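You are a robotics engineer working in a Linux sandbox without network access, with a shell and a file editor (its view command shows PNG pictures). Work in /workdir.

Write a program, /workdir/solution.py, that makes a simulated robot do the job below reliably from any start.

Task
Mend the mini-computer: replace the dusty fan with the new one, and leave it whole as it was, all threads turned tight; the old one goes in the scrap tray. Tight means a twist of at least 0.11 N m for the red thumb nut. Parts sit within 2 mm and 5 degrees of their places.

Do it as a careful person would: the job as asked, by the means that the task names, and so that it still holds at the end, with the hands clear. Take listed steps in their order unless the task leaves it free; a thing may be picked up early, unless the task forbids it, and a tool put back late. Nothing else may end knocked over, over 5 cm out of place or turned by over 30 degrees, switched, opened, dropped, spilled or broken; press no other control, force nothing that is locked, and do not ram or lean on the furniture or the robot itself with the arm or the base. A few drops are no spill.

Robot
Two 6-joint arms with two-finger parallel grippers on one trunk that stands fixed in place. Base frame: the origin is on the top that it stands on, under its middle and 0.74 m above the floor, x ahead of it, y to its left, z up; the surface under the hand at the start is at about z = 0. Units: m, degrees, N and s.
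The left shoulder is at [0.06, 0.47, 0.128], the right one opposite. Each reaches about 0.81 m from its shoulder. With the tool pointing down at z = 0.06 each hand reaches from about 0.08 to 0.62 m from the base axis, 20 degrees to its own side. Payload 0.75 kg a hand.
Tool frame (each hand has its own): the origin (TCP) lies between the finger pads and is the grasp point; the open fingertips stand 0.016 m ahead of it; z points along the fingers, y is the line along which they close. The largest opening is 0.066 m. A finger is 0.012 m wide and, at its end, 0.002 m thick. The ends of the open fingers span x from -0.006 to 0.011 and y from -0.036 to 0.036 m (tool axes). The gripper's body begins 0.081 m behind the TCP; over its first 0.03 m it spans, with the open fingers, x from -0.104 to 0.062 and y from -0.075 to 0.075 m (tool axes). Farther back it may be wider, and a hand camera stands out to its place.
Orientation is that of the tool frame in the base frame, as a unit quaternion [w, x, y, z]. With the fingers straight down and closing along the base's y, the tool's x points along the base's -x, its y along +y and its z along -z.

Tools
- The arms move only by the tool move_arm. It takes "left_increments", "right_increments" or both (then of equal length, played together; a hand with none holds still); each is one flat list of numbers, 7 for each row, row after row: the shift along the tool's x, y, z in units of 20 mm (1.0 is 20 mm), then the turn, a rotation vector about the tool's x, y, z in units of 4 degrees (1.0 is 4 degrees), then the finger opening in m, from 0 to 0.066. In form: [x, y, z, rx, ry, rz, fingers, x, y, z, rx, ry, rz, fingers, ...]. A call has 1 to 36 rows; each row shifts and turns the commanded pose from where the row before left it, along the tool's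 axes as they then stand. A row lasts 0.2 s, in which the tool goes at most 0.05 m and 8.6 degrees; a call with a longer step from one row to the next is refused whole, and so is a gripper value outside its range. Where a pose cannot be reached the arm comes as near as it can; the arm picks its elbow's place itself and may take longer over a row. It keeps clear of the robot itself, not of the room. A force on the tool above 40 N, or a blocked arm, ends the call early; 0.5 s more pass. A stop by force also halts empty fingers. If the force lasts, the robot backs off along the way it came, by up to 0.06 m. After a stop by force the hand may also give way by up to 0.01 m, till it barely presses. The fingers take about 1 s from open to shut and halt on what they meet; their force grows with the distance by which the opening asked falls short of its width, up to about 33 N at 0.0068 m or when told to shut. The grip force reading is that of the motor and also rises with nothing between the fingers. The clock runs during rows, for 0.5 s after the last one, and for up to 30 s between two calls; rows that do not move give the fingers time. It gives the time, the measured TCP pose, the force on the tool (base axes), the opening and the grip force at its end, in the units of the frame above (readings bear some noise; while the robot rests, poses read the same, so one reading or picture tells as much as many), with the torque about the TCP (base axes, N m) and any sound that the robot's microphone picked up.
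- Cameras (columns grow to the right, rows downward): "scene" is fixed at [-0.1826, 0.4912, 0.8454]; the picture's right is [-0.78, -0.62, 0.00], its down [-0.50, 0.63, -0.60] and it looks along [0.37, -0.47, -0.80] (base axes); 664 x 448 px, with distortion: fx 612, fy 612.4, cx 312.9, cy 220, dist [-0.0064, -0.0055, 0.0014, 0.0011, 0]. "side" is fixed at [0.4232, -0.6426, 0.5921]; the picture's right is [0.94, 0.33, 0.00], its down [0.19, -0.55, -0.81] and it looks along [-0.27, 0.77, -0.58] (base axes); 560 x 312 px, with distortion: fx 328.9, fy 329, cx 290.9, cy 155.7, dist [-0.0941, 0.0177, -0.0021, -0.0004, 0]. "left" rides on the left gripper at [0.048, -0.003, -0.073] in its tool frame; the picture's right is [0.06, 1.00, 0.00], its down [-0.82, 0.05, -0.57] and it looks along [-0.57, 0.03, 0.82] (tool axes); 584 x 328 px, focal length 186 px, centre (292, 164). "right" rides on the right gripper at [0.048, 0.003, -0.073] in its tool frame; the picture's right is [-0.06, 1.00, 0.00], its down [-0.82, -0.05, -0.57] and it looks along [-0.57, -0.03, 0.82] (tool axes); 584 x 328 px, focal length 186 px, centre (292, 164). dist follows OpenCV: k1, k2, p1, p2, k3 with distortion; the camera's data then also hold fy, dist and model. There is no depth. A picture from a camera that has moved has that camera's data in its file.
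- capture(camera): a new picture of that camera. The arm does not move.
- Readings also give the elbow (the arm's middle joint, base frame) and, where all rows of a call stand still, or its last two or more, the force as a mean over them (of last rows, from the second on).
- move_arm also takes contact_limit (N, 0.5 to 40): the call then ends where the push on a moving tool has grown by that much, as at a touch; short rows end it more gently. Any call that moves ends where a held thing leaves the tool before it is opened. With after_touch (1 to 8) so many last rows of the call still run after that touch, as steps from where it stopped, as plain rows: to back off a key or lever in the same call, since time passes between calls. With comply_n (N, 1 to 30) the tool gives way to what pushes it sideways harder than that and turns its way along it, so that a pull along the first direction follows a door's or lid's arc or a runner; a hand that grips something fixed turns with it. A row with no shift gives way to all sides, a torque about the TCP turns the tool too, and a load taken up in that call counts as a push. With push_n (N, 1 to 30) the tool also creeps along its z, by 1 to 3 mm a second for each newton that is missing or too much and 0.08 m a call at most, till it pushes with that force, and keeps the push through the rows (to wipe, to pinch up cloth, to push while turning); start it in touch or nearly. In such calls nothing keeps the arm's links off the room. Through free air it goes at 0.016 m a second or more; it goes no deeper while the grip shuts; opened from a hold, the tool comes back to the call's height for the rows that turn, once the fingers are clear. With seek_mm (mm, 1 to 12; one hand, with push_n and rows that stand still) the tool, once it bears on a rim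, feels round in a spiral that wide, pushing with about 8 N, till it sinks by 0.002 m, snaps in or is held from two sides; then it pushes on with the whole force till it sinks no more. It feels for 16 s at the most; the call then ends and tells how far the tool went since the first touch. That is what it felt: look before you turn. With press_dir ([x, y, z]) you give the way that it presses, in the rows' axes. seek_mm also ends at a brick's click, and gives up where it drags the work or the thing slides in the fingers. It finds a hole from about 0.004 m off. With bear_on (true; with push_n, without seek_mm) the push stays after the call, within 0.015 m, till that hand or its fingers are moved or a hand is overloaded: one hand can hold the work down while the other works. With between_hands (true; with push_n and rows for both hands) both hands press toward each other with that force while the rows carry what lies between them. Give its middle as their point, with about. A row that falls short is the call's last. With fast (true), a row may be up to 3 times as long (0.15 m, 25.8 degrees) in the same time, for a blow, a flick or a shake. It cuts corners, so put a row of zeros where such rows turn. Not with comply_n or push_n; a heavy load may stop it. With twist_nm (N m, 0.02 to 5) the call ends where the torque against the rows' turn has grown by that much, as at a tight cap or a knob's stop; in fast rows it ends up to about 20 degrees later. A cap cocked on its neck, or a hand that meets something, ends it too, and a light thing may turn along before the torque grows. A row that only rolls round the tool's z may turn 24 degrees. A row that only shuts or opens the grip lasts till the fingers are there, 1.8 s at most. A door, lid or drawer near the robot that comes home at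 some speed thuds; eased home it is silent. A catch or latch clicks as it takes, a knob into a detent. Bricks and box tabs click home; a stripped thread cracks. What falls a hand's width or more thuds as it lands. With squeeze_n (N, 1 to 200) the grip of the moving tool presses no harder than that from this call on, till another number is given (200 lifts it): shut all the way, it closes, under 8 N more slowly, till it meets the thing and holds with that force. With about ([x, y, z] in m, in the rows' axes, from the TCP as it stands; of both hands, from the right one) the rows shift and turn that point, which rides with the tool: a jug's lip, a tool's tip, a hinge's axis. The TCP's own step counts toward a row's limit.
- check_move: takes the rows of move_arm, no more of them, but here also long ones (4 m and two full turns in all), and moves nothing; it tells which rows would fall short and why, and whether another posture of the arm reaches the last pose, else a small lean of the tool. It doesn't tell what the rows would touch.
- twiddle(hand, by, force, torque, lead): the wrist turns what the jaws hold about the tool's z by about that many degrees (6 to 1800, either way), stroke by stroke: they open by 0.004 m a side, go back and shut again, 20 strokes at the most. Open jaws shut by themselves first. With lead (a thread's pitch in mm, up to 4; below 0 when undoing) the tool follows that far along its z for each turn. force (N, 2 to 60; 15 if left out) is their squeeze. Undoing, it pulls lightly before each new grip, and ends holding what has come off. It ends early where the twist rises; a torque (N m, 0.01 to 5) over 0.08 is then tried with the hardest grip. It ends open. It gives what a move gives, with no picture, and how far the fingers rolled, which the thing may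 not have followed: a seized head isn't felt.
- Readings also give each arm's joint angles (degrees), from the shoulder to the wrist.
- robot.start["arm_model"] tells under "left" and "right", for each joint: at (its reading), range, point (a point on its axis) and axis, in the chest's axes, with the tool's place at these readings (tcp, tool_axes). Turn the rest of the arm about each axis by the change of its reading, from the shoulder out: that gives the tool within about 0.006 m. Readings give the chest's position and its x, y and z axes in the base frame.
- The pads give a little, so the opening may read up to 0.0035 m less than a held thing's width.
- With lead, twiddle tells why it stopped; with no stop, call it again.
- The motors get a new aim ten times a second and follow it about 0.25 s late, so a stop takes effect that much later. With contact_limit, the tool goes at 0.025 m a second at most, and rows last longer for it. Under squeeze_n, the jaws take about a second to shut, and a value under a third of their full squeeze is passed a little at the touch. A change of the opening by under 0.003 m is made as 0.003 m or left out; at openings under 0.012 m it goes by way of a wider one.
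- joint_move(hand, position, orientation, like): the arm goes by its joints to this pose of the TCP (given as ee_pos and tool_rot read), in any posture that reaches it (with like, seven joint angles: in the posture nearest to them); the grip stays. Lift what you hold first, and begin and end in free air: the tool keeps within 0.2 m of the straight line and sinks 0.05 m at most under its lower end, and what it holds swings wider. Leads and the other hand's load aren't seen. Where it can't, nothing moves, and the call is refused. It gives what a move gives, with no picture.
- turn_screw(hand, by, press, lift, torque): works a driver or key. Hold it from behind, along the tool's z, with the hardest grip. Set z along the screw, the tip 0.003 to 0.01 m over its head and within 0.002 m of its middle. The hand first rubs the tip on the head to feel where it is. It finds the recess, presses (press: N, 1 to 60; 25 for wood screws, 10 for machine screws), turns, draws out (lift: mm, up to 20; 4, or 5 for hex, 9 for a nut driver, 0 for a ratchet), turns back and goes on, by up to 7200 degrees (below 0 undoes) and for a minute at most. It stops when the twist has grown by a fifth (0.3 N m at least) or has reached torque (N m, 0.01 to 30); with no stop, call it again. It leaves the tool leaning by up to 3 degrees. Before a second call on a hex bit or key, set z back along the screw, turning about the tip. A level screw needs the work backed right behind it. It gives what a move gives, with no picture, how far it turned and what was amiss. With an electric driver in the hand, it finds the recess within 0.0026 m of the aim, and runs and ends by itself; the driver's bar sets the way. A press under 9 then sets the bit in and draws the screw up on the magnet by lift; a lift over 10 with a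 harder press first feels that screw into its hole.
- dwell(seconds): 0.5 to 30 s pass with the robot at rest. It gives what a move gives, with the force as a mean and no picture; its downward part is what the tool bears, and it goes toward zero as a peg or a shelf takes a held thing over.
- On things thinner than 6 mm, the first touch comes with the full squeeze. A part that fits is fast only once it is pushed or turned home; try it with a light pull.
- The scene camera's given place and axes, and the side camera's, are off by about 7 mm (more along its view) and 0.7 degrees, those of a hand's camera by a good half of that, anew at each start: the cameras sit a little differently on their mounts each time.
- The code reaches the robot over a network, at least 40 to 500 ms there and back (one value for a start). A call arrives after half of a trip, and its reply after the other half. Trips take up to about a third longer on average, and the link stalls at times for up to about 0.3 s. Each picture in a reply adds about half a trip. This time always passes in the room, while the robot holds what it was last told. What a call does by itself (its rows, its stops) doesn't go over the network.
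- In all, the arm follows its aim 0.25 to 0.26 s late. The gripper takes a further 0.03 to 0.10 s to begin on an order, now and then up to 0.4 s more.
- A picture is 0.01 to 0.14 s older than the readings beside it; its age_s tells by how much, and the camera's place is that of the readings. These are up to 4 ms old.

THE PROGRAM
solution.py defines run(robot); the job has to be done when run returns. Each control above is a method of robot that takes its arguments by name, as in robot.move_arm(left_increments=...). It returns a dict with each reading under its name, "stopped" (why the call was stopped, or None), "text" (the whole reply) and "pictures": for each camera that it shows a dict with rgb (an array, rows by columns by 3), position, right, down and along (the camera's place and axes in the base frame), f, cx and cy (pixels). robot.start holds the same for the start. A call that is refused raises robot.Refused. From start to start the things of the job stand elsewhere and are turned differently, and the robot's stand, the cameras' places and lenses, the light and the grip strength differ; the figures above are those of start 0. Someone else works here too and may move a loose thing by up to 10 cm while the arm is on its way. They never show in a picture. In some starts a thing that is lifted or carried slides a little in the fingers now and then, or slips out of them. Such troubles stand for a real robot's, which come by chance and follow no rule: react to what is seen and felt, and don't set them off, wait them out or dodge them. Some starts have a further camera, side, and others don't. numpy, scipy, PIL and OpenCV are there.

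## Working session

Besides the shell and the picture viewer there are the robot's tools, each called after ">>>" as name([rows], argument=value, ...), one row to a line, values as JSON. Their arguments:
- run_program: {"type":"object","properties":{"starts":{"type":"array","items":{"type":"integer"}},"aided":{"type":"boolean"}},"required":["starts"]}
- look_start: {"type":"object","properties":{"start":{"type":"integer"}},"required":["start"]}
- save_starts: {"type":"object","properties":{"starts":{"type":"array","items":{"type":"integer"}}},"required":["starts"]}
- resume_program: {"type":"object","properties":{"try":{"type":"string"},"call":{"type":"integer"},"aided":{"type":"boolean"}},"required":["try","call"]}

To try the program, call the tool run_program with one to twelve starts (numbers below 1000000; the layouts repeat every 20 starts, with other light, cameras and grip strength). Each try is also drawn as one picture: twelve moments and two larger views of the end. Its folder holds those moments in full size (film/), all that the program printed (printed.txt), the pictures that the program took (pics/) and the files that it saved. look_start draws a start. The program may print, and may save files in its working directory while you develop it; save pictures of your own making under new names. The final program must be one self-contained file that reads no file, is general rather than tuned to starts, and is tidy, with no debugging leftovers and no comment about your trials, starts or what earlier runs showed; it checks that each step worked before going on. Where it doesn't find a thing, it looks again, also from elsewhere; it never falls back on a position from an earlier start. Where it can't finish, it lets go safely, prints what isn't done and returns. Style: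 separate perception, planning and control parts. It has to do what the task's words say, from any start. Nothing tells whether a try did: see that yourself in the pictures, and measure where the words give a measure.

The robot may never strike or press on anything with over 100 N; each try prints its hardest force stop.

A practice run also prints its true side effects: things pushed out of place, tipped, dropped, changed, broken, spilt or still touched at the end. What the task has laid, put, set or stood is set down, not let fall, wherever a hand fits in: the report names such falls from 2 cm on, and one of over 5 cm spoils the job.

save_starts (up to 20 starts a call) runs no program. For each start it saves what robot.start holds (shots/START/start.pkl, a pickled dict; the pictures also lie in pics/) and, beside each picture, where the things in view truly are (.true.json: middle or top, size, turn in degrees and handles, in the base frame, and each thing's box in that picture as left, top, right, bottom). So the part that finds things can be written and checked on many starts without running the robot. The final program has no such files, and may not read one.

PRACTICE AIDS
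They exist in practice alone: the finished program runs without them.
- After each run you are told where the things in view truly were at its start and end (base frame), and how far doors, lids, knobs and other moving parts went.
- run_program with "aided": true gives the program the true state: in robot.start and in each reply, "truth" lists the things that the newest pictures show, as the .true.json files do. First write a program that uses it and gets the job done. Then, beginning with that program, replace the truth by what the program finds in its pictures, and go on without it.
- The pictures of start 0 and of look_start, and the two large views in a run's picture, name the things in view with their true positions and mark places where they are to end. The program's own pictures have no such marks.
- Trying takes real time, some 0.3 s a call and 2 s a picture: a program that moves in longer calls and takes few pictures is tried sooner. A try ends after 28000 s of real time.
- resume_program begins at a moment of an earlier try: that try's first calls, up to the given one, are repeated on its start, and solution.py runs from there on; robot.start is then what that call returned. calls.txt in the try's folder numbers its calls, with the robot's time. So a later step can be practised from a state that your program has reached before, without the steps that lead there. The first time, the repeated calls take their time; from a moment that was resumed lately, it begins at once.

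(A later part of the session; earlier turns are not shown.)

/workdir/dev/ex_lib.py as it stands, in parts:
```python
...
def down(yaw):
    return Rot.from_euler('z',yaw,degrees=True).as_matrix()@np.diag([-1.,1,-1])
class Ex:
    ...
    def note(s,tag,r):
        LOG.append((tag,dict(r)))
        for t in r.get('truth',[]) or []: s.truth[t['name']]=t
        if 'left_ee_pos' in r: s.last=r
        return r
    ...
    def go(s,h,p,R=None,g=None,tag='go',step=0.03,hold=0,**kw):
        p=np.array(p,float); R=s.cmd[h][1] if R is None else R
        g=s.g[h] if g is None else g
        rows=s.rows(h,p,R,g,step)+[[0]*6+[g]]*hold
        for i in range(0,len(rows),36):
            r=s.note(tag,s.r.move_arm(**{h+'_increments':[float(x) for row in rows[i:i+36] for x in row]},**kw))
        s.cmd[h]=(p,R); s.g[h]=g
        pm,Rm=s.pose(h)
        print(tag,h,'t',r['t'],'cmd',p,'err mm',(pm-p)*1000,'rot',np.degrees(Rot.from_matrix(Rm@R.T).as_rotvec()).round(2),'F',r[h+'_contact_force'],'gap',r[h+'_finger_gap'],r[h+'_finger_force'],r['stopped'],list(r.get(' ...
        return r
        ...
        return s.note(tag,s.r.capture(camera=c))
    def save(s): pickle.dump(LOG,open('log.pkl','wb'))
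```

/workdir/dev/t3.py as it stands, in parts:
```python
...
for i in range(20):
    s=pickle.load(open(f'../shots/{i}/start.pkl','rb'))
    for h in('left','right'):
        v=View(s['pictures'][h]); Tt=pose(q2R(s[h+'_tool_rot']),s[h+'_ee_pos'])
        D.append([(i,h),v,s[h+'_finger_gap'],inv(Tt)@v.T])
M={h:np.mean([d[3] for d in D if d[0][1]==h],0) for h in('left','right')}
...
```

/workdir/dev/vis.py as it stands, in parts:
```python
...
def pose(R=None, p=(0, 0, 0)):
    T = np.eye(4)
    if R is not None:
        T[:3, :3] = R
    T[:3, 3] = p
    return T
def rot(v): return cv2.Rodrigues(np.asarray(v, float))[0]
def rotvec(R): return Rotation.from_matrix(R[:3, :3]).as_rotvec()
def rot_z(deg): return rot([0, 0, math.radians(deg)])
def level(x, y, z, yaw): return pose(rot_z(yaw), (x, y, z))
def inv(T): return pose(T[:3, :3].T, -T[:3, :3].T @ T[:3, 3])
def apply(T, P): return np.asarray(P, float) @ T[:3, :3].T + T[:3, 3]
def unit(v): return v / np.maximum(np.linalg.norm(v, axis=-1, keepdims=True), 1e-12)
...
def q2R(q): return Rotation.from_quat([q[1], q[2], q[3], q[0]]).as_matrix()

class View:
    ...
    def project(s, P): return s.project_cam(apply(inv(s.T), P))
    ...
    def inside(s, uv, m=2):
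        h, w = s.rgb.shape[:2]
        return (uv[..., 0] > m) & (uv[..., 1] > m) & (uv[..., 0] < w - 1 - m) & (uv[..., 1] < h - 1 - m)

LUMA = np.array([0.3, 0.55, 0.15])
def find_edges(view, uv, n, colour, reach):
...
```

```bash
cd /workdir/dev; cat >> vis.py <<'EOF'

class Edges:
    """points, tangents, side toward which colour rises, colour weights, weight, stretch"""
    def __init__(s):
        s.P = np.zeros((0, 3)); s.D = np.zeros((0, 3)); s.S = np.zeros((0, 3)); s.C = np.zeros((0, 3)); s.G = np.zeros((0, 3)); s.id = np.zeros(0, int)
    def add(s, P, D, S, colour, tag=0, G=(0, 0, 0)):
        P = np.atleast_2d(P); b = lambda a: np.broadcast_to(np.asarray(a, float), P.shape)
        s.P = np.vstack([s.P, P]); s.D = np.vstack([s.D, b(D)]); s.S = np.vstack([s.S, b(S)]); s.C = np.vstack([s.C, b(colour)]); s.G = np.vstack([s.G, b(G)])
        s.id = np.r_[s.id, np.full(len(P), tag)]
        return s
    def line(s, a, b, side, colour, n, tag=0, G=(0, 0, 0)):
        a, b = np.array(a, float), np.array(b, float)
        return s.add(a + (np.arange(n)[:, None] + 0.5) / n * (b - a), unit(b - a), side, colour, tag, G)
    def circle(s, c, r, colour, n, tag=0):
        a = np.arange(n) * 2 * np.pi / n
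        o = np.stack([np.cos(a), np.sin(a), 0 * a], 1)
        return s.add(np.array(c) + r * o, np.cross([0, 0, 1], o), o, colour, tag)
    def pick(s, m):
        e = Edges()
        for k in 'P D S C G id'.split(): setattr(e, k, getattr(s, k)[m])
        return e

def measure(view, E, T, reach, stretch=0.0, hidden=None, floor=6):
    X = apply(T, E.P + stretch * E.G); R = T[:3, :3]
    uv = view.project(X)
    t = unit(view.project(X + 1e-4 * E.D @ R.T) - uv)
    n = np.stack([-t[:, 1], t[:, 0]], 1)
    n *= np.where(((view.project(X + 1e-4 * E.S @ R.T) - uv) * n).sum(1) < 0, -1, 1)[:, None]
    seen = view.inside(uv)
    if hidden is not None:
        i = np.clip(np.round(uv).astype(int), 0, np.array(hidden.shape[::-1]) - 1)
        seen &= ~hidden[i[:, 1], i[:, 0]]
    off, g = find_edges(view, uv, n, E.C, reach)
    return uv + off[:, None] * n, n, seen, seen & (g > floor), g

def fit_edges(view, E, T0, sig_p, sig_r, reaches=(6, 3, 2, 1.5), hidden=None, sig_s=1e-6, pivot=None, start=None, floor=6, noise=0.5):
    c = T0[:3, 3] if pivot is None else np.asarray(pivot)
    W = np.diag(1 / np.r_[np.broadcast_to(sig_p, 3), np.radians(np.broadcast_to(sig_r, 3)), sig_s] ** 2)
    def moved(x):
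        R = rot(x[3:6]); return pose(R, c + x[:3] - R @ c) @ T0
    x = np.zeros(7)
    if start is not None:
        D = start @ inv(T0); x[3:6] = rotvec(D); x[:3] = apply(D, c) - c
    for reach in reaches:
        q, n, seen, ok, g = measure(view, E, moved(x), reach, x[6], hidden, floor)
        for it in range(5):
            T = moved(x); X = apply(T, E.P + x[6] * E.G); uv = view.project(X)
            r = ((q - uv) * n).sum(1)
            A = np.stack([((view.project(X + d) - uv) * n).sum(1) for d in np.eye(3) * 1e-5], 1) * 1e5
            J = np.c_[A, np.cross(X - c - x[:3], A), (A * (E.G @ T[:3, :3].T)).sum(1)]
            scale = max(0.4, reach * 0.5 / (1 + it))
            w = ok / (1 + (r / scale) ** 2) ** 2 / noise ** 2
            H = (J * w[:, None]).T @ J + W
            x = x + np.linalg.solve(H, J.T @ (w * r) - W @ x)
    good = ok & (np.abs(r) < 0.8)
    return dict(T=moved(x), stretch=x[6], share=good.sum() / max(1, seen.sum()), count=int(good.sum()), rms=float(np.sqrt(np.mean(r[good] ** 2))) if good.any() else 9, cov=np.linalg.inv(H), q=q, n=n, good=good, seen=seen, r=r, x=x)

def draw(view, E, T, im=None, sc=3, col=(0, 255, 0), good=None, stretch=0):
    if im is None: im = cv2.resize(view.rgb[..., ::-1], None, fx=sc, fy=sc, interpolation=cv2.INTER_CUBIC)
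    uv = (view.project(apply(T, E.P + stretch * E.G)) + .5) * sc - .5
    for i, u in enumerate(uv):
        if np.abs(u).max() < 5000: cv2.circle(im, tuple(np.round(u * 8).astype(int)), 8, col if good is None or good[i] else (255, 0, 255), -1, cv2.LINE_AA, 3)
    return im
EOF
cat > t4.py <<'EOF'
from vis import *
import pickle,json,glob
from scipy.optimize import least_squares
np.set_printoptions(precision=2,suppress=True,linewidth=200)
D=[]
for i in range(20):
    s=pickle.load(open(f'../shots/{i}/start.pkl','rb'))
    for h in('left','right'):
        v=View(s['pictures'][h]); Tt=pose(q2R(s[h+'_tool_rot']),s[h+'_ee_pos'])
        D.append([(i,h),v,s[h+'_finger_gap'],inv(Tt)@v.T])
nom={d[0]:d[3] for d in D}
for i in (0,1,3,7,8):
    L=pickle.load(open(f'../runs/003_start{i}/log.pkl','rb')); ms={}
    for k,(tag,r) in enumerate(L):
        if tag=='cap':
            h=list(r['pictures'])[0]; s=L[k-1][1]; v=View(r['pictures'][h]); Tt=pose(q2R(s[h+'_tool_rot']),s[h+'_ee_pos'])
            ms.setdefault(h,[]).append((inv(Tt)@v.T)[:3,3]*1000)
            if len(ms[h])<11: D.append([(i,h),v,s[h+'_finger_gap'],nom[i,h]])
    print(i,[(h,np.mean(m,0),np.std(m,0),nom[i,h][:3,3]*1000) for h,m in ms.items()])
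v=D[1][1]; Mr=nom[0,'right']
def bp(u,y):
    d=Mr[:3,:3]@np.r_[(np.array(u)-v.c)/v.f,1]; p=(Mr[:3,3]+d*(y-Mr[1,3])/d[1]); return p-[.003,-.033,.003]
# lines for the -y finger: y measured from its inner face
Ls=np.array([[bp((230,129),-.033),bp((233,141),-.033)],
 [bp((232,147),-.033),bp((188,281),-.033)],
 [bp((224,128),-.0345),bp((112,165),-.05)],
 [bp((146,207.5),-.036),bp((104,213),-.036)],
 [bp((92,232),-.033),bp((126,264),-.033)],
 [bp((90,169),-.036),bp((40,169),-.046)]])
sides=[(0,0,1),(-1,0,0),(1,0,0),(-1,0,0),(0,0,1),(1,0,0)]; cnt=[6,30,30,12,12,10]
def model(Ls):
    E=Edges()
    for sg in(1,-1):
        m=np.array([1,sg,1])
        for k,(l,sd,n) in enumerate(zip(Ls,sides,cnt)): E.line(l[0]*m,l[1]*m,sd,LUMA,n,k,G=(0,-sg/2,0))
    return E
for d in D: d[1].T=np.eye(4)
def withgap(E,g):
    e=E.pick(slice(None)); e.P=E.P+g*E.G; return e
keys=sorted(nom); X={k:None for k in keys}
for rnd in range(4):
    E=model(Ls); obs=[]
    for d in D:
        k=d[0]
        f=fit_edges(d[1],withgap(E,d[2]),inv(d[3]),.004,.6,reaches=(14,10,6,4,3,2) if X[k] is None or rnd<2 else(3,2),pivot=[0,0,0],start=X[k],sig_s=3e-4)
        if d[2]>.06 and X[k] is None: X[k]=f['T']
        m=f['seen']&(np.abs(f['r'])<(3 if rnd<2 else 1))&(measure(d[1],withgap(E,d[2]),f['T'],2)[4]>10)
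        obs.append((m,f['q'][m],f['n'][m],f))
    print('share',np.mean([o[3]['share'] for o in obs]),np.min([o[3]['share'] for o in obs]),np.mean([o[3]['rms'] for o in obs]))
    def mount(k,x): return pose(rot(x[3:]),x[:3])@inv(nom[k])
    x0=[]
    for k in keys: Dm=X[k]@nom[k]; x0+=list(Dm[:3,3])+list(rotvec(Dm))
    x0=np.r_[x0,Ls.ravel(),np.zeros(len(D))]; L0=Ls.copy()
    def res(x):
        L=x[240:276].reshape(6,2,3); E=model(L); out=[]
        for j,(d,(m,q,n,f)) in enumerate(zip(D,obs)):
            i=keys.index(d[0]); T=mount(d[0],x[6*i:6*i+6]); P=apply(T,E.P[m]+(d[2]+x[276+j])*E.G[m])
            nn=np.cross(P,E.D[m]@T[:3,:3].T); nn/=np.linalg.norm(nn[:,:2],axis=1,keepdims=True)
            out.append((nn*np.c_[(q-d[1].c)/d[1].f,np.ones(len(q))]).sum(1)*186/.4)
        pr=(x[:240].reshape(40,6)/np.array([.002]*3+[.005]*3)).ravel()
        dl=((L-L0)*unit(L0[:,1]-L0[:,0])[:,None]).sum(2).ravel()/1e-4
        return np.r_[np.concatenate(out),pr,dl,(L-L0).ravel()/.02,x[276:]/3e-4]
    x=x0.copy()
    for it in range(4):
        r=res(x); J=np.zeros((len(r),len(x)))
        rows=np.r_[0,np.cumsum([o[0].sum() for o in obs])]; no=rows[-1]
        for a in range(6):
            xx=x.copy(); xx[a:240:6]+=1e-6; dr=(res(xx)-r)/1e-6
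            for j,d in enumerate(D): J[rows[j]:rows[j+1],6*keys.index(d[0])+a]=dr[rows[j]:rows[j+1]]
            for i in range(40): J[no+6*i+a,6*i+a]=dr[no+6*i+a]
        for a in range(240,276):
            xx=x.copy(); xx[a]+=1e-6; J[:,a]=(res(xx)-r)/1e-6
        xx=x.copy(); xx[276:]+=1e-6; dr=(res(xx)-r)/1e-6
        for j in range(len(D)): J[rows[j]:rows[j+1],276+j]=dr[rows[j]:rows[j+1]]; J[len(r)-len(D)+j,276+j]=dr[len(r)-len(D)+j]
        w=np.ones(len(r)); w[:no]=1/(1+(r[:no]/2)**2)
        x-=np.linalg.solve((J*w[:,None]).T@J,J.T@(w*r))
    Ls=x[240:276].reshape(6,2,3)
    for i,k in enumerate(keys): X[k]=mount(k,x[6*i:6*i+6])
    print('rms',np.std(r[:no])*.4)
print(Ls.reshape(6,6)*1000)
xx=x[:240].reshape(40,6); print('mount sd',xx[:,:3].std(0)*1000,np.degrees(xx[:,3:].std(0)),'gap',x[276:].std()*1000)
pickle.dump((Ls,X,nom),open('fing.pkl','wb'))
EOF
time python3 t4.py
```

```text
0 [('left', array([ 48.01,  -2.72, -74.  ]), array([0.37, 0.3 , 0.12]), array([ 47.34,  -2.41, -73.94])), ('right', array([ 47.82,   2.61, -73.17]), array([0.32, 0.33, 0.15]), array([ 47.19,   2.72, -73.16]))]
1 [('left', array([ 47.93,  -2.99, -73.81]), array([0.25, 0.35, 0.39]), array([ 48.38,  -2.96, -73.75])), ('right', array([ 47.49,   2.66, -73.17]), array([0.24, 0.37, 0.16]), array([ 47.23,   3.01, -73.24]))]
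3 [('left', array([ 47.52,  -2.69, -73.73]), array([0.38, 0.28, 0.18]), array([ 47.54,  -2.86, -73.93])), ('right', array([ 47.84,   3.03, -73.16]), array([0.24, 0.26, 0.21]), array([ 48.03,   2.37, -73.15]))]
7 [('left', array([ 48.68,  -2.56, -73.24]), array([0.44, 0.45, 0.17]), array([ 48.54,  -3.21, -73.45])), ('right', array([ 48.09,   3.02, -73.14]), array([0.3 , 0.38, 0.19]), array([ 48.28,   2.11, -73.35]))]
8 [('left', array([ 48.04,  -2.74, -73.84]), array([0.37, 0.32, 0.41]), array([ 47.84,  -2.8 , -74.24])), ('right', array([ 47.76,   2.48, -73.18]), array([0.37, 0.37, 0.18]), array([ 47.26,   2.58, -72.94]))]
share 0.5998688332214893 0.075 0.2814817547742672
rms 2.2101023745401536
share 0.7388258859166557 0.07 0.21919369947777836
rms 1.03084175401087
share 0.7976875348106908 0.085 0.20146966162795196
rms 0.7812736583518146
share 0.8037545803239509 0.085 0.19888022432898725
rms 0.7436859165324081
[[  3.69   0.29  15.16  -3.55   0.06  14.92]
 [ -2.98  -0.01  12.13 -24.72  -5.97 -48.07]
 [  8.03  -2.13  13.61  16.89 -22.11 -31.38]
 [ 10.24  -6.   -44.3   17.22  -6.92 -51.73]
 [ 18.33  -7.19 -55.74   7.88  -7.25 -55.7 ]
 [ 19.35  -4.19 -40.31  25.65 -12.28 -46.26]]
mount sd [2.46 2.49 4.61] [0.3  0.34 0.27] gap 0.5250800836865935
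real	0m14.056s
user	0m15.684s
sys	0m0.947s
```

```bash
cd /workdir/dev; cat >> vis.py <<'EOF'

def gradient_score(view, E, T, shifts, blur, hidden=None, cap=25):
    """mean oriented edge strength of the model for each world shift"""
    X = apply(T, E.P); R = T[:3, :3]; uv = view.project(X)
    t = unit(view.project(X + 1e-4 * E.D @ R.T) - uv)
    n = np.stack([-t[:, 1], t[:, 0]], 1)
    n *= np.where(((view.project(X + 1e-4 * E.S @ R.T) - uv) * n).sum(1) < 0, -1, 1)[:, None]
    img = cv2.GaussianBlur(view.img, (0, 0), blur * 0.6)
    out = []
    for k in range(0, len(shifts), 20000):
        u = view.project(X[None] + shifts[k:k + 20000, None]).astype(np.float32)
        get = lambda w: cv2.remap(img, w[..., 0], w[..., 1], cv2.INTER_LINEAR, borderMode=cv2.BORDER_REPLICATE)
        d = (n * blur).astype(np.float32)
        g = np.einsum('snc,nc->sn', get(u + d) - get(u - d), E.C)
        out.append((np.tanh(g / cap) * view.inside(u)).mean(1))
    return np.concatenate(out)
def grid(*axes): return np.stack(np.meshgrid(*axes, indexing='ij'), -1).reshape(-1, len(axes))
EOF
python3 - <<'EOF'
s=open('t4.py').read()
s=s.replace("def model(Ls):","Ls=np.array([[3.69,0,15.16,-3.55,0,14.92],[-2.98,0,12.13,-24.72,-5.97,-48.07],[8.03,-2.13,13.61,16.89,-22.11,-31.38],[10.24,-6,-44.3,17.22,-6.92,-51.73],[18.33,-7.19,-55.74,7.88,-7.25,-55.7],[19.35,-4.19,-40.31,25.65,-12.28,-46.26]]).reshape(6,2,3)/1000\ndef model(Ls):")
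s=s.replace("        f=fit_edges(d[1],withgap(E,d[2]),inv(d[3]),.004,.6,reaches=(14,10,6,4,3,2) if X[k] is None or rnd<2 else(3,2)","""        if rnd<3 and d[2]>.06 and D.index(d)<40:
            T=inv(d[3]); a=np.arange(-.008,.0081,.001); sh=grid(a,a,a); sc=gradient_score(d[1],withgap(E,d[2]),T,sh,2.5); X[k]=pose(None,sh[sc.argmax()])@T
        f=fit_edges(d[1],withgap(E,d[2]),inv(d[3]),.004,.6,reaches=(5,4,3,2)""")
s=s.replace("range(4):\n    E=model","range(5):\n    E=model").replace("for d in D:\n        k=d[0]","for jj,d in enumerate(D):\n        k=d[0]").replace("D.index(d)<40","jj<40")
s+="""
print(np.array([o[3]['share'] for o in obs]))
print(xx[:,:3].T*1000)
E=model(Ls); ims=[]
for j in np.argsort([o[3]['share'] for o in obs])[[0,1,2,50]]:
    d=D[j]; ims.append(draw(d[1],withgap(E,d[2]),obs[j][3]['T'],sc=1.5,good=obs[j][3]['good']))
cv2.imwrite('../pics/z.png',np.vstack([np.hstack(ims[:2]),np.hstack(ims[2:])]))
"""
open('t4.py','w').write(s)
EOF
python3 t4.py | tail -n +6
```

```text
share 0.8915667412318146 0.705 0.21917786823539873
rms 0.26846094206984994
share 0.8897498050254683 0.695 0.19774802315546494
rms 0.2714735145162647
share 0.8927730646809622 0.69 0.20239020227836646
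rms 0.22283368954205868
share 0.8926027455382666 0.69 0.19934693367856063
rms 0.21879905371778038
share 0.8926715814489197 0.69 0.1977808918597341
rms 0.21667747023137418
[[  3.7    0.15  15.    -3.58  -0.42  15.3 ]
 [ -2.27  -0.29  11.9  -23.98  -6.25 -48.31]
 [  8.91  -2.33  13.87  17.81 -22.26 -31.13]
 [ 10.4   -6.35 -44.11  17.42  -7.1  -51.52]
 [ 18.33  -7.57 -56.48   7.88  -7.57 -56.47]
 [ 19.53  -4.48 -39.9   26.9  -10.45 -47.28]]
mount sd [2.06 3.11 5.05] [0.26 0.3  0.22] gap 0.17410638973157538
[0.92 0.91 0.88 0.93 0.9  0.97 0.96 0.96 0.94 0.92 0.92 0.96 0.96 0.93 0.89 0.96 0.92 0.95 0.95 0.9  0.93 0.92 0.94 0.93 0.92 0.95 0.94 0.95 0.91 0.85 0.9  0.96 0.92 0.94 0.92 0.96 0.93 0.94 0.98
 0.92 0.89 0.89 0.97 0.81 0.9  0.93 0.96 0.94 0.9  0.74 0.85 0.91 0.92 0.78 0.94 0.87 0.94 0.92 0.92 0.69 0.81 0.94 0.88 0.75 0.86 0.9  0.94 0.89 0.89 0.76 0.9  0.91 0.9  0.8  0.91 0.94 0.94 0.93
 0.88 0.82 0.89 0.94 0.93 0.76 0.9  0.97 0.97 0.93 0.88 0.71 0.86 0.9  0.94 0.8  0.9  0.89 0.94 0.96 0.9  0.74 0.88 0.9  0.88 0.83 0.89 0.91 0.91 0.89 0.92 0.81 0.86 0.84 0.94 0.79 0.88 0.92 0.93
 0.91 0.91 0.7  0.81 0.86 0.91 0.76 0.85 0.91 0.93 0.87 0.93 0.74 0.92 0.93 0.92 0.81 0.82 0.9  0.92 0.89 0.96 0.81]
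[[-1.09 -0.39 -0.69 -0.97  1.58 -0.89 -0.12 -1.23  2.22 -2.03  2.35  0.43  1.33  2.31  1.98 -3.02 -0.03 -1.2  -1.78 -0.5   0.78  1.32 -0.14 -0.77 -1.78 -4.39 -1.68  0.09  2.    4.98  1.95  0.15
  -0.89  1.72  0.36  2.33  0.2   1.03  1.91  7.25]
 [ 1.02 -3.32 -1.43 -2.13  8.06  1.25  2.64  1.04  1.88  5.66  0.11 -1.36 -1.86 -1.92 -5.66 -2.55  3.75  0.95  3.12 -3.47  4.73  2.08 -2.77  0.4  -2.4   2.44 -0.75  3.58 -7.32 -3.75 -0.64 -0.39
   3.62 -0.35  0.12 -3.96 -3.16 -0.4   1.14  2.4 ]
 [ 0.37  6.52 -1.06 -2.5  -0.61  0.59  5.82  0.34 -3.22 -9.01  2.5   3.1  -8.21  1.42 -4.69  0.44 -2.86 -5.88  1.15 -7.09 -4.08 -4.38  3.91  4.74  7.64  3.14  7.01 -0.5  -5.65  0.34  3.18 -0.82
  -3.28  7.74 -5.38 -3.28  3.17  8.09 -9.82 11.17]]
```

```bash
cd /workdir/dev; cat >> vis.py <<'EOF'

FINGER_LINES = np.array([[3.7, 0, 15.0, -3.6, -0.3, 15.3], [-2.27, -0.29, 11.9, -23.98, -6.25, -48.31], [8.91, -2.33, 13.87, 17.81, -22.26, -31.13],
    [10.4, -6.35, -44.11, 17.42, -7.1, -51.52], [18.33, -7.57, -56.48, 7.88, -7.57, -56.47], [19.53, -4.48, -39.9, 26.9, -10.45, -47.28]]).reshape(6, 2, 3) / 1000
def finger_edges(gap):
    E = Edges()
    sides = [(0, 0, 1), (-1, 0, 0), (1, 0, 0), (-1, 0, 0), (0, 0, 1), (1, 0, 0)]
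    for sg in (1, -1):
        for k, (l, sd, n) in enumerate(zip(FINGER_LINES, sides, (6, 30, 30, 12, 12, 10))):
            l = (l - [0, gap / 2, 0]) * [1, sg, 1]
            E.line(l[0], l[1], sd, LUMA, n, k, G=(0, -sg / 2, 0))
    return E
def finger_mask(view, tool, gap, grow=2):
    m = np.zeros(view.rgb.shape[:2], np.uint8)
    for sg in (1, -1):
        P = np.array([[-26.5, -7, -55], [-3.5, 0, 15.5], [5.5, 0, 15.3], [8.6, -1.7, 15.3], [17.8, -22.3, -31.1], [19.5, -4.5, -39.9], [26.9, -10.5, -47.3]]) / 1000
        uv = view.project(apply(tool, (P - [0, gap / 2, 0]) * [1, sg, 1]))
        far = uv[6] + unit(uv[6] - uv[5]) * 600
        low = uv[0] + unit(uv[0] - uv[1]) * 200
        for poly in ([low, uv[0], uv[1], uv[2], uv[3], uv[4], [uv[4][0], 600]], [uv[5], far, [far[0], 600], [uv[5][0], 600]]):
            cv2.fillPoly(m, [np.round(poly).astype(np.int32)], 1)
    return cv2.dilate(m, np.ones((2 * grow + 1,) * 2, np.uint8)) > 0
def calibrate_mount(view, tool_read, gap):
    E = finger_edges(gap); T = view.T
    view.T = np.eye(4); T0 = inv(T) @ tool_read
    sh = grid(np.arange(-9, 9.1, 1.2), np.arange(-11, 11.1, 1.2), np.arange(-16, 16.1, 1.6)) / 1000
    sc = gradient_score(view, E.pick(slice(None, None, 2)), T0, sh, 3)
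    f = fit_edges(view, E, T0, .005, .35, reaches=(6, 4, 3, 2, 2), pivot=[0, 0, 0], start=pose(None, sh[sc.argmax()]) @ T0, sig_s=3e-4)
    view.T = T
    return inv(f['T']), f

def behind_box(eye, P, lo, hi):
    d = P - eye
    d = np.where(np.abs(d) < 1e-9, 1e-9, d)
    a, b = (np.array(lo) - eye) / d, (np.array(hi) - eye) / d
    t0, t1 = np.minimum(a, b).max(1), np.maximum(a, b).min(1)
    return (t0 < t1) & (t0 < 0.995) & (t1 > 0)
WARM = np.array([1, 0, -0.5])
def lid_edges():
    E = Edges(); z = .05
    for sg in (1, -1):
        E.line((.065 * sg, -.053, z), (.065 * sg, .053, z), (-sg, 0, 0), WARM, 24, 0)
        E.line((-.06, .058 * sg, z), (.06, .058 * sg, z), (0, -sg, 0), WARM, 26, 0)
        for x in -.052 + .005 * np.arange(13):
            for e in (1, -1):
                E.line((x + e * .001, .029 * sg, z), (x + e * .001, .049 * sg, z), (e, 0, 0), LUMA, 3, 1)
                E.add((x, (.039 + e * .011) * sg, z), (1, 0, 0), (0, e * sg, 0), LUMA, 2)
    return E
LID = lid_edges()
def lid_visible(view, T):
    eye = apply(inv(T), view.T[:3, 3])
    return LID.pick(~behind_box(eye, LID.P, (-.058, -.023, .05), (.014, .023, .065)) & ~behind_box(eye, LID.P, (.029, -.011, .05), (.051, .011, .067)))
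def find_lid(view, T0, hidden, span=.04):
    E = lid_visible(view, T0); O = E.pick(E.id == 0)
    a = np.arange(-span, span + 1e-6, .004); sh = grid(a, a, [-.016, -.008, 0, .008, .016])
    sc = gradient_score(view, O, T0, sh, 4); best = None
    for k in range(4):
        i = sc.argmax(); sc[np.linalg.norm(sh - sh[i], axis=1) < .011] = -9
        T = pose(None, sh[i]) @ T0; piv = apply(T, (0, 0, .05))
        f = fit_edges(view, O, T, .015, 4, reaches=(8, 6, 4), hidden=hidden, pivot=piv)
        for dx in (0, -.0025, .0025):
            g = fit_edges(view, lid_visible(view, f['T']), T, .015, 4, reaches=(3, 2, 2, 1.5), hidden=hidden, pivot=piv, start=f['T'] @ pose(None, (dx, 0, 0)))
            if best is None or g['count'] > best['count']: best = g
        if best['share'] > .9: break
    return best
EOF
cat > t5.py <<'EOF'
from vis import *
import pickle,json,glob,time
np.set_printoptions(precision=2,suppress=True,linewidth=200)
out=[]
for i in (0,1,3,7,8):
    L=pickle.load(open(f'../runs/003_start{i}/log.pkl','rb')); s0=L[0][1]
    c=[t for t in s0['truth'] if t['name']=='mini-computer'][0]; Tc=level(*c['centre'][:2],0,c['yaw'])
    M={};N={}
    for h in('left','right'):
        v=View(s0['pictures'][h]); Tt=pose(q2R(s0[h+'_tool_rot']),s0[h+'_ee_pos']); M[h],f=calibrate_mount(v,Tt,s0[h+'_finger_gap']); N[h]=inv(Tt)@v.T
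    for k,(tag,r) in enumerate(L):
        if tag=='cap':
            h=list(r['pictures'])[0]; s=L[k-1][1]; v=View(r['pictures'][h]); Tt=pose(q2R(s[h+'_tool_rot']),s[h+'_ee_pos']); Tv=v.T
            v.T=Tt@M[h]; hid=finger_mask(v,Tt,s[h+'_finger_gap'])
            f=find_lid(v,Tc,hid); Ttrue=Tc@inv(f['T'])@Tt
            out.append(dict(start=i,hand=h,k=k,q=s[h+'_joint angles'],read=Tt,true=Ttrue,cam=Tv,share=f['share'],count=f['count'],F=s[h+'_contact_force'],Mo=s[h+'_moment'],model=s0['arm_model'][h],chest=s0['chest position'],cov=f['cov']))
            if i in(0,): print(i,h,np.array(s[h+'_joint angles']),'dp',(Ttrue-Tt)[:3,3]*1000,'dr',np.degrees(rotvec(Ttrue@inv(Tt))),'%.2f %d %.2f'%(f['share'],f['count'],f['rms']))
print(np.sort([o['share'] for o in out])[:20])
pickle.dump(out,open('kin.pkl','wb'))
EOF
time python3 t5.py
```

```text
0 left [74.6 24.5  0.  60.9 -0.5 94.5  5. ] dp [ 0.56 -2.4  -1.17] dr [-0.22 -1.49 -0.91] 1.00 296 0.12
0 left [74.6 24.9  0.  70.8 -0.6 83.8  4.9] dp [ 0.47 -2.97 -0.98] dr [-0.16 -1.47 -1.11] 1.00 281 0.10
0 left [74.6 25.   0.  70.9 -0.5 83.8 49.3] dp [ 0.55 -2.81 -0.81] dr [-0.24 -1.55 -1.2 ] 1.00 273 0.14
0 left [74.6 25.4  0.  70.9 -0.5 83.9 94.5] dp [ 0.83 -2.42 -0.71] dr [-0.23 -1.47 -1.25] 1.00 240 0.09
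0 left [ 74.6  25.4   0.   70.9  -0.5  83.8 139.5] dp [ 0.55 -2.47 -0.76] dr [-0.02 -1.59 -1.24] 1.00 281 0.13
0 left [ 74.5  25.4   0.   70.9  -0.5  83.7 175.1] dp [ 0.62 -2.19 -0.87] dr [-0.1  -1.46 -1.12] 1.00 272 0.13
0 left [74.2 25.5  0.  71.  -0.2 83.4 85.3] dp [ 0.88 -2.47 -0.78] dr [-0.06 -1.47 -1.2 ] 1.00 264 0.08
0 left [74.2 25.5  0.  71.1 -0.2 83.6 -4.6] dp [ 0.26 -2.89 -0.87] dr [-0.13 -1.53 -1.18] 1.00 270 0.12
0 left [ 74.2  25.5   0.   71.1  -0.4  83.6 -49.3] dp [-0.08 -2.58 -0.96] dr [-0.24 -1.57 -1.19] 1.00 248 0.20
0 left [ 74.2  25.5   0.   71.1  -0.4  83.6 -94.4] dp [ 0.1  -2.6  -0.88] dr [ 0.02 -1.44 -1.16] 1.00 238 0.12
0 left [74.2 25.5  0.  71.1 -0.4 83.6 -4.7] dp [ 0.18 -2.96 -0.84] dr [-0.12 -1.61 -1.18] 1.00 269 0.14
0 left [74.2 26.   0.  74.7 -0.4 78.8 -4.7] dp [ 0.1  -2.97 -0.75] dr [-0.2  -1.45 -1.27] 1.00 244 0.13
0 left [75.7 32.2  0.  60.2 -4.1 96.6 -3.5] dp [ 0.33 -2.53 -0.88] dr [-0.22 -1.42 -1.05] 1.00 281 0.13
0 left [72.6 20.8  0.  81.   3.8 71.1 -7.4] dp [ 0.1  -2.81 -1.1 ] dr [-0.07 -1.52 -1.28] 1.00 238 0.08
0 left [70.9 28.4  0.  66.5  8.  89.8 -8.6] dp [ 0.26 -2.39 -1.85] dr [-0.06 -1.56 -1.07] 1.00 279 0.10
0 left [77.8 24.7  0.  75.2 -9.3 78.9  0.5] dp [ 0.32 -3.27 -0.18] dr [-0.17 -1.44 -1.31] 1.00 238 0.10
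0 left [69.2 31.   0.  50.3 -0.5 98.8 -9.6] dp [ 0.26 -3.22 -1.34] dr [ 0.28 -1.43 -0.81] 1.00 238 0.13
0 left [70.2 13.1  0.  80.  -0.5 88.3 -8.6] dp [ 0.98 -2.51 -1.35] dr [-0.11 -1.58 -1.07] 1.00 238 0.11
0 left [76.5 22.8  0.  63.7 -0.5 93.5 -2.3] dp [ 0.45 -2.84 -1.16] dr [-0.25 -1.59 -0.91] 1.00 304 0.14
0 left [ 77.3  49.6   0.   16.4  -0.5 114.2  -1.8] dp [ 0.03 -2.22 -0.89] dr [-0.24 -1.09 -0.36] 1.00 149 0.07
0 right [74.8 27.9  0.  55.  -0.3 96.8  5.1] dp [-4.92 10.16 -5.31] dr [ 1.68 -1.82 -0.08] 1.00 288 0.15
0 right [74.8 28.1  0.  65.7 -0.4 85.7  5.1] dp [-4.5   9.53 -4.86] dr [ 1.85 -1.76  0.17] 1.00 267 0.13
0 right [74.9 28.1  0.  65.8 -0.4 85.7 49.7] dp [-4.38  9.82 -4.67] dr [ 1.68 -1.61  0.29] 1.00 255 0.11
0 right [74.9 28.1  0.  66.1 -0.4 85.2 94.7] dp [-4.49  9.17 -4.86] dr [ 1.59 -1.78  0.23] 1.00 280 0.14
0 right [ 74.9  28.2   0.   66.1  -0.4  85.5 139.9] dp [-4.72  9.08 -4.95] dr [ 1.67 -1.69  0.2 ] 0.99 275 0.21
0 right [ 74.6  28.2   0.   66.1  -0.1  85.5 174.8] dp [-4.69  8.86 -4.93] dr [ 1.54 -1.64  0.3 ] 1.00 268 0.19
0 right [74.6 28.2  0.  66.1 -0.1 85.5 85.5] dp [-4.22  9.35 -4.67] dr [ 1.5  -1.66  0.17] 1.00 290 0.13
0 right [74.6 28.3  0.  66.2 -0.1 85.4 -4.2] dp [-4.84  9.45 -4.71] dr [ 1.81 -1.81  0.22] 1.00 270 0.12
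0 right [ 74.6  28.3   0.   66.2  -0.2  85.4 -49.4] dp [-4.82  9.46 -4.89] dr [ 1.78 -1.56  0.21] 1.00 267 0.18
0 right [ 74.6  28.3   0.   66.1  -0.3  85.4 -94.1] dp [-4.94  9.08 -4.89] dr [ 1.73 -1.57  0.19] 1.00 174 0.13
0 right [74.6 28.3  0.  66.1 -0.2 85.4 -4.9] dp [-4.77  9.53 -4.84] dr [ 1.77 -1.82  0.28] 1.00 269 0.13
0 right [74.6 28.8  0.  70.  -0.2 80.6 -4.7] dp [-4.69  9.44 -4.61] dr [ 1.79 -1.74  0.35] 1.00 256 0.15
0 right [73.  23.4  0.  76.7  4.2 72.5 -6.9] dp [-4.52  9.29 -3.96] dr [ 1.73 -1.85  0.1 ] 1.00 241 0.13
0 right [75.8 35.7  0.  53.8 -3.7 99.2 -3.6] dp [-4.53  9.69 -5.92] dr [ 1.65 -1.69  0.36] 1.00 280 0.16
0 right [71.3 33.9  0.  60.   8.3 92.2 -7.6] dp [-4.58  9.3  -6.06] dr [ 1.52 -1.87 -0.07] 1.00 262 0.17
0 right [78.  27.3  0.  70.8 -9.  80.  -0.1] dp [-5.38 10.04 -4.2 ] dr [ 1.78 -1.46  0.65] 1.00 261 0.13
0 right [ 69.6  35.2   0.   42.8  -0.1 101.7  -9.7] dp [-3.24 11.04 -5.62] dr [ 1.45 -1.57  0.1 ] 1.00 239 0.17
0 right [ 74.5  50.1   0.   14.8  -0.1 115.   -4.8] dp [-5.94  9.99 -5.23] dr [ 2.17 -2.17 -0.1 ] 1.00 159 0.14
0 right [73.4 24.1  0.  63.7  0.  93.6 -5.7] dp [-4.56 10.59 -5.14] dr [ 1.68 -1.71  0.22] 1.00 295 0.14
0 right [ 66.7  12.7   0.   80.5   0.1  88.  -12.4] dp [-4.19 10.01 -4.73] dr [ 1.57 -2.01  0.15] 1.00 227 0.15
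[0.83 0.96 0.96 0.97 0.97 0.97 0.97 0.98 0.98 0.98 0.98 0.98 0.98 0.98 0.99 0.99 0.99 0.99 0.99 0.99]
real	0m11.372s
user	0m10.938s
sys	0m0.490s
```

```bash
cd /workdir/dev; cat > t6.py <<'EOF'
from vis import *
import pickle
from scipy.optimize import least_squares
np.set_printoptions(precision=2,suppress=True,linewidth=200)
O=pickle.load(open('kin.pkl','rb'))
J=[0,1,3,4,5,6]
def fk(m,q,ch):
    T=pose(None,ch)
    for j,a in zip(J,q):
        R=rot(unit(np.array(m['axis'][j]))*np.radians(a-m['at'][j])); p=np.array(m['point'][j]); T=T@pose(R,p-R@p)
    U,_,V=np.linalg.svd(np.array(m['tool_axes']).T)
    return T@pose(U@V,m['tcp'])
def d6(A,B): return np.r_[(A-B)[:3,3]*1000,np.degrees(rotvec(A@inv(B)))]
for st in (0,1,3,7,8):
  for h in('left','right'):
    o=[x for x in O if x['start']==st and x['hand']==h and x['share']>.9]; m=o[0]['model']; ch=[0,0,.128]
    e=np.array([d6(x['read'],fk(m,np.array(x['q'])[J],ch)) for x in o])
    N=[inv(x['read'])@x['cam'] for x in o]; Nm=np.mean(N,0); U,_,V=np.linalg.svd(Nm[:3,:3]); Nm[:3,:3]=U@V
    e2=np.array([d6(x['cam']@inv(Nm),fk(m,np.array(x['q'])[J],ch)) for x in o])
    def res(p,ret=False):
        r=[]
        for x in o:
            q=np.array(x['q'])[J]; T=fk(m,q+p[:6],ch)@inv(fk(m,q,ch))@x['cam']@inv(Nm)
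            c=o[0]['true'][:3,3]*[1,1,0]; G=pose(rot_z(p[8]),c+[p[6]/1e3,p[7]/1e3,0]-rot_z(p[8])@c)
            r.append(d6(G@x['true'],T@pose(rot(np.radians([p[12],p[13],0])),p[9:12]/1e3)))
        r=np.array(r)
        if ret: return r
        return np.r_[(r/[.3,.3,.3,.1,.1,.1]).ravel(),p[:6]/2,p[6:9]/.3,p[9:12]/.7,p[12:]/.2]
    s=least_squares(res,np.zeros(14)); r=res(s.x,True)
    raw=np.array([d6(x['true'],x['read']) for x in o])
    print(st,h,'read-fk sd',e.std(0),'cam-fk sd',e2.std(0)); print('    raw',raw.mean(0),'dq',s.x[:6],s.x[6:9],'tool',s.x[9:],'res',r.std(0))
EOF
time python3 t6.py
```

```text
0 left read-fk sd [0.25 0.18 0.29 0.08 0.06 0.06] cam-fk sd [0.37 0.28 0.25 0.04 0.03 0.05]
    raw [ 0.39 -2.68 -0.96 -0.13 -1.49 -1.09] dq [ 0.65  0.25 -0.32 -1.44 -0.4  -0.39] [-0.02  0.08 -0.04] tool [-0.09  0.02  0.59  0.03 -0.05] res [0.19 0.31 0.19 0.08 0.08 0.03]
0 right read-fk sd [0.32 0.18 0.31 0.05 0.05 0.06] cam-fk sd [0.34 0.17 0.3  0.03 0.03 0.04]
    raw [-4.64  9.64 -4.95  1.7  -1.74  0.2 ] dq [ 1.3   0.35  0.23 -1.15 -2.64  0.21] [0.21 0.37 0.96] tool [-0.26 -0.16  0.91  0.08 -0.09] res [0.38 0.31 0.26 0.11 0.17 0.07]
1 left read-fk sd [0.37 0.17 0.27 0.06 0.05 0.06] cam-fk sd [0.38 0.24 0.47 0.09 0.06 0.05]
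    raw [-3.19  2.13 -0.01 -2.11  4.86  3.37] dq [-1.81 -0.89  1.21  5.38 -0.89  1.4 ] [ 0.51 -1.78 -0.36] tool [-0.23 -0.11  2.54  0.   -0.22] res [0.47 0.62 0.6  0.17 0.16 0.06]
1 right read-fk sd [0.33 0.24 0.27 0.07 0.06 0.08] cam-fk sd [0.33 0.35 0.32 0.06 0.05 0.04]
    raw [ 3.6   0.55 -3.66 -1.77 -2.95  1.13] dq [ 1.06  0.68 -0.17 -3.35  0.4  -0.28] [-0.24 -0.99  0.58] tool [-0.91 -0.08 -0.51  0.02 -0.12] res [0.38 0.65 0.37 0.3  0.11 0.03]
3 left read-fk sd [0.25 0.16 0.31 0.05 0.04 0.06] cam-fk sd [0.24 0.32 0.34 0.06 0.03 0.06]
    raw [ 1.15 -1.85 -3.86  0.38 -2.07  0.51] dq [ 0.92  0.39  0.11 -2.11 -0.4   1.46] [ 0.01  0.3  -0.43] tool [-0.63 -0.1   0.77 -0.09 -0.13] res [0.38 0.24 0.26 0.09 0.1  0.04]
3 right read-fk sd [0.35 0.21 0.44 0.07 0.05 0.05] cam-fk sd [0.31 0.26 0.41 0.07 0.03 0.05]
    raw [-1.15  4.71 -3.2  -0.07 -3.48  5.71] dq [ 1.49  0.53 -0.77 -3.59 -0.29 -3.86] [-0.2  -0.93 -0.73] tool [ 0.01  0.37  2.61 -0.07 -0.08] res [0.57 0.47 1.05 0.12 0.5  0.07]
7 left read-fk sd [0.26 0.21 0.36 0.07 0.05 0.06] cam-fk sd [0.36 0.38 0.38 0.09 0.06 0.09]
    raw [-0.43  3.79 -1.11 -0.12  1.83 -1.73] dq [-0.77 -0.33  0.41  1.83  0.51 -2.74] [ 0.25 -0.75 -0.13] tool [-0.53  0.42  1.8   0.02 -0.1 ] res [0.34 0.23 0.28 0.06 0.11 0.04]
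7 right read-fk sd [0.34 0.19 0.22 0.06 0.06 0.06] cam-fk sd [0.39 0.34 0.28 0.05 0.04 0.04]
    raw [-0.99 -2.11 -1.33  0.17  2.09  2.08] dq [-0.87 -0.18  0.37  2.22  0.42 -2.19] [-0.22 -0.43 -0.77] tool [-0.19  0.35  1.16  0.16 -0.15] res [0.35 0.32 0.54 0.21 0.12 0.03]
8 left read-fk sd [0.3  0.21 0.32 0.07 0.06 0.07] cam-fk sd [0.35 0.35 0.48 0.07 0.06 0.06]
    raw [ 1.95  2.06  0.05 -0.26  0.72 -0.81] dq [-0.53 -0.01  0.    0.68  0.22 -1.24] [-0.19  0.32  0.03] tool [ 0.13  0.01  0.09  0.07 -0.08] res [0.22 0.22 0.33 0.05 0.05 0.03]
8 right read-fk sd [0.23 0.25 0.38 0.05 0.05 0.06] cam-fk sd [0.37 0.34 0.39 0.05 0.05 0.05]
    raw [ 0.93 -8.84  2.16  1.28  4.4   4.23] dq [-2.14 -0.32 -0.09  4.27  1.95 -5.33] [ 0.27  0.57 -0.65] tool [-0.29 -0.24  1.9   0.   -0.12] res [0.26 0.21 0.3  0.08 0.11 0.04]
real	0m7.403s
user	0m7.466s
sys	0m0.048s
```

```bash
cd /workdir/dev; sed -i 's/^        print(tag,h/        print(file=OUT,*(tag,h/; s/list(r.get(.pictures.,{})))$/list(r.get("pictures",{}))))/; s/^LOG=\[\]/LOG=[]; OUT=open("out.txt","w")/; s/def save(s): /def save(s): OUT.flush(); /' ex_lib.py; sed -i 's/        s.cmd\[h\]=(p,R); s.g\[h\]=g/        s.cmd[h]=(p,R); s.g[h]=g; LOG[-1][1]["cmd"]=(h,p,R)/' ex_lib.py; grep -n "OUT\|cmd\"" ex_lib.py; cat > e3.py <<'EOF'
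def run(robot):
    e=Ex(robot)
    def wait(n,dt=0.5):
        for i in range(n): e.note('dwell',robot.dwell(seconds=dt))
    try:
        for h,sg in(('left',1),('right',-1)): e.go(h,[0.27,0.36*sg,0.24],down(0))
        h='right'; sh=np.array([.06,-.47,0]); u=np.array([.3,.954,0]); t=np.array([-.954,.3,0]); z=np.array([0,0,1.])
        for rad in (.40,.53):
            p=sh+u*rad+z*.10
            e.go(h,p+z*.04,down(72)); e.go(h,p); wait(3); wait(4,2); wait(2,8)
            for d in (u*.01,0*u,t*.006,0*u,z*.015,0*u):
                e.go(h,p+d); wait(2); wait(2,2)
        r=e.note('jm',robot.joint_move(hand=h,position=list(map(float,p+z*.02)),orientation=[0,-math.sin(math.radians(36)),math.cos(math.radians(36)),0])); print(r['text'],file=OUT)
        e.cmd[h]=(p+z*.02,down(72)); e.go(h,p+z*.02); wait(3,3)
        r=robot.check_move(right_increments=[-5,0,0,0,0,0,.066,-5,0,0,0,0,0,.066]); print(r['text'],file=OUT)
        r=robot.check_move(right_increments=[0,0,0,0,0,0,.066]); print(r['text'],r.keys(),file=OUT)
    finally: e.save()
EOF
cat ex_lib.py e3.py > ../solution.py
```

```text
5:LOG=[]; OUT=open("out.txt","w")
35:        s.cmd[h]=(p,R); s.g[h]=g; LOG[-1][1]["cmd"]=(h,p,R)
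37:        print(file=OUT,*(tag,h,'t',r['t'],'cmd',p,'err mm',(pm-p)*1000,'rot',np.degrees(Rot.from_matrix(Rm@R.T).as_rotvec()).round(2),'F',r[h+'_contact_force'],'gap',r[h+'_finger_gap'],r[h+'_finger_force'],r['stopped'],list(r.get("pictures",{}))))
41:    def save(s): OUT.flush(); pickle.dump(LOG,open('log.pkl','wb'))
```

>>> run_program(starts=[0,8])

```text
start 0: the program ran to its end; ended at 180 s after 91 calls; force stops 0; side effects: none; picture: runs/004_start0/film.png
truly, at the start (base frame, m): mini-computer middle [0.189, 0.007, 0.029], turned -31.0 degrees; new fan middle [0.368, -0.213, 0.014], turned -68.0 degrees; finned lid middle [0.189, 0.007, 0.046], turned -31.0 degrees; red thumb nut middle [0.223, -0.014, 0.058], turned -31.0 degrees; scrap top [0.265, 0.32, 0.004], turned -103.0 degrees; scrap tray middle [0.265, 0.32, 0.014], turned -103.0 degrees; mini-computer leaflet middle [0.52, 0.062, 0.133], turned -89.0 degrees; new parts tray middle [0.292, -0.18, 0.008], turned -76.0 degrees
truly, at the end (base frame, m): mini-computer middle [0.189, 0.007, 0.029], turned -31.0 degrees; new fan middle [0.368, -0.213, 0.014], turned -68.0 degrees; finned lid middle [0.189, 0.007, 0.046], turned -31.0 degrees; red thumb nut middle [0.223, -0.014, 0.058], turned -31.0 degrees; scrap top [0.265, 0.32, 0.004], turned -103.0 degrees; scrap tray middle [0.265, 0.32, 0.014], turned -103.0 degrees; new parts tray middle [0.292, -0.18, 0.008], turned -76.0 degrees; mini-computer leaflet middle [0.52, 0.062, 0.133], turned -89.0 degrees

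start 8: the program ran to its end; ended at 195 s after 91 calls; force stops 0; side effects: none; picture: runs/004_start8/film.png
truly, at the start (base frame, m): mini-computer middle [0.338, -0.018, 0.029], turned -98.0 degrees; new fan middle [0.37, -0.308, 0.019], turned 130.0 degrees; finned lid middle [0.338, -0.018, 0.046], turned -98.0 degrees; red thumb nut middle [0.332, -0.058, 0.058], turned -98.0 degrees; scrap top [0.337, 0.298, 0.004], turned -96.0 degrees; scrap tray middle [0.337, 0.298, 0.014], turned -96.0 degrees; new parts tray middle [0.339, -0.27, 0.008], turned -102.0 degrees; mini-computer leaflet middle [0.559, -0.021, 0.133], turned -89.0 degrees
truly, at the end (base frame, m): mini-computer middle [0.338, -0.018, 0.029], turned -98.0 degrees; new fan middle [0.37, -0.308, 0.019], turned 130.0 degrees; finned lid middle [0.338, -0.018, 0.046], turned -98.0 degrees; red thumb nut middle [0.332, -0.058, 0.058], turned -98.0 degrees; scrap top [0.337, 0.298, 0.004], turned -96.0 degrees; scrap tray middle [0.337, 0.298, 0.014], turned -96.0 degrees; new parts tray middle [0.339, -0.27, 0.008], turned -102.0 degrees; mini-computer leaflet middle [0.559, -0.021, 0.133], turned -89.0 degrees
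```

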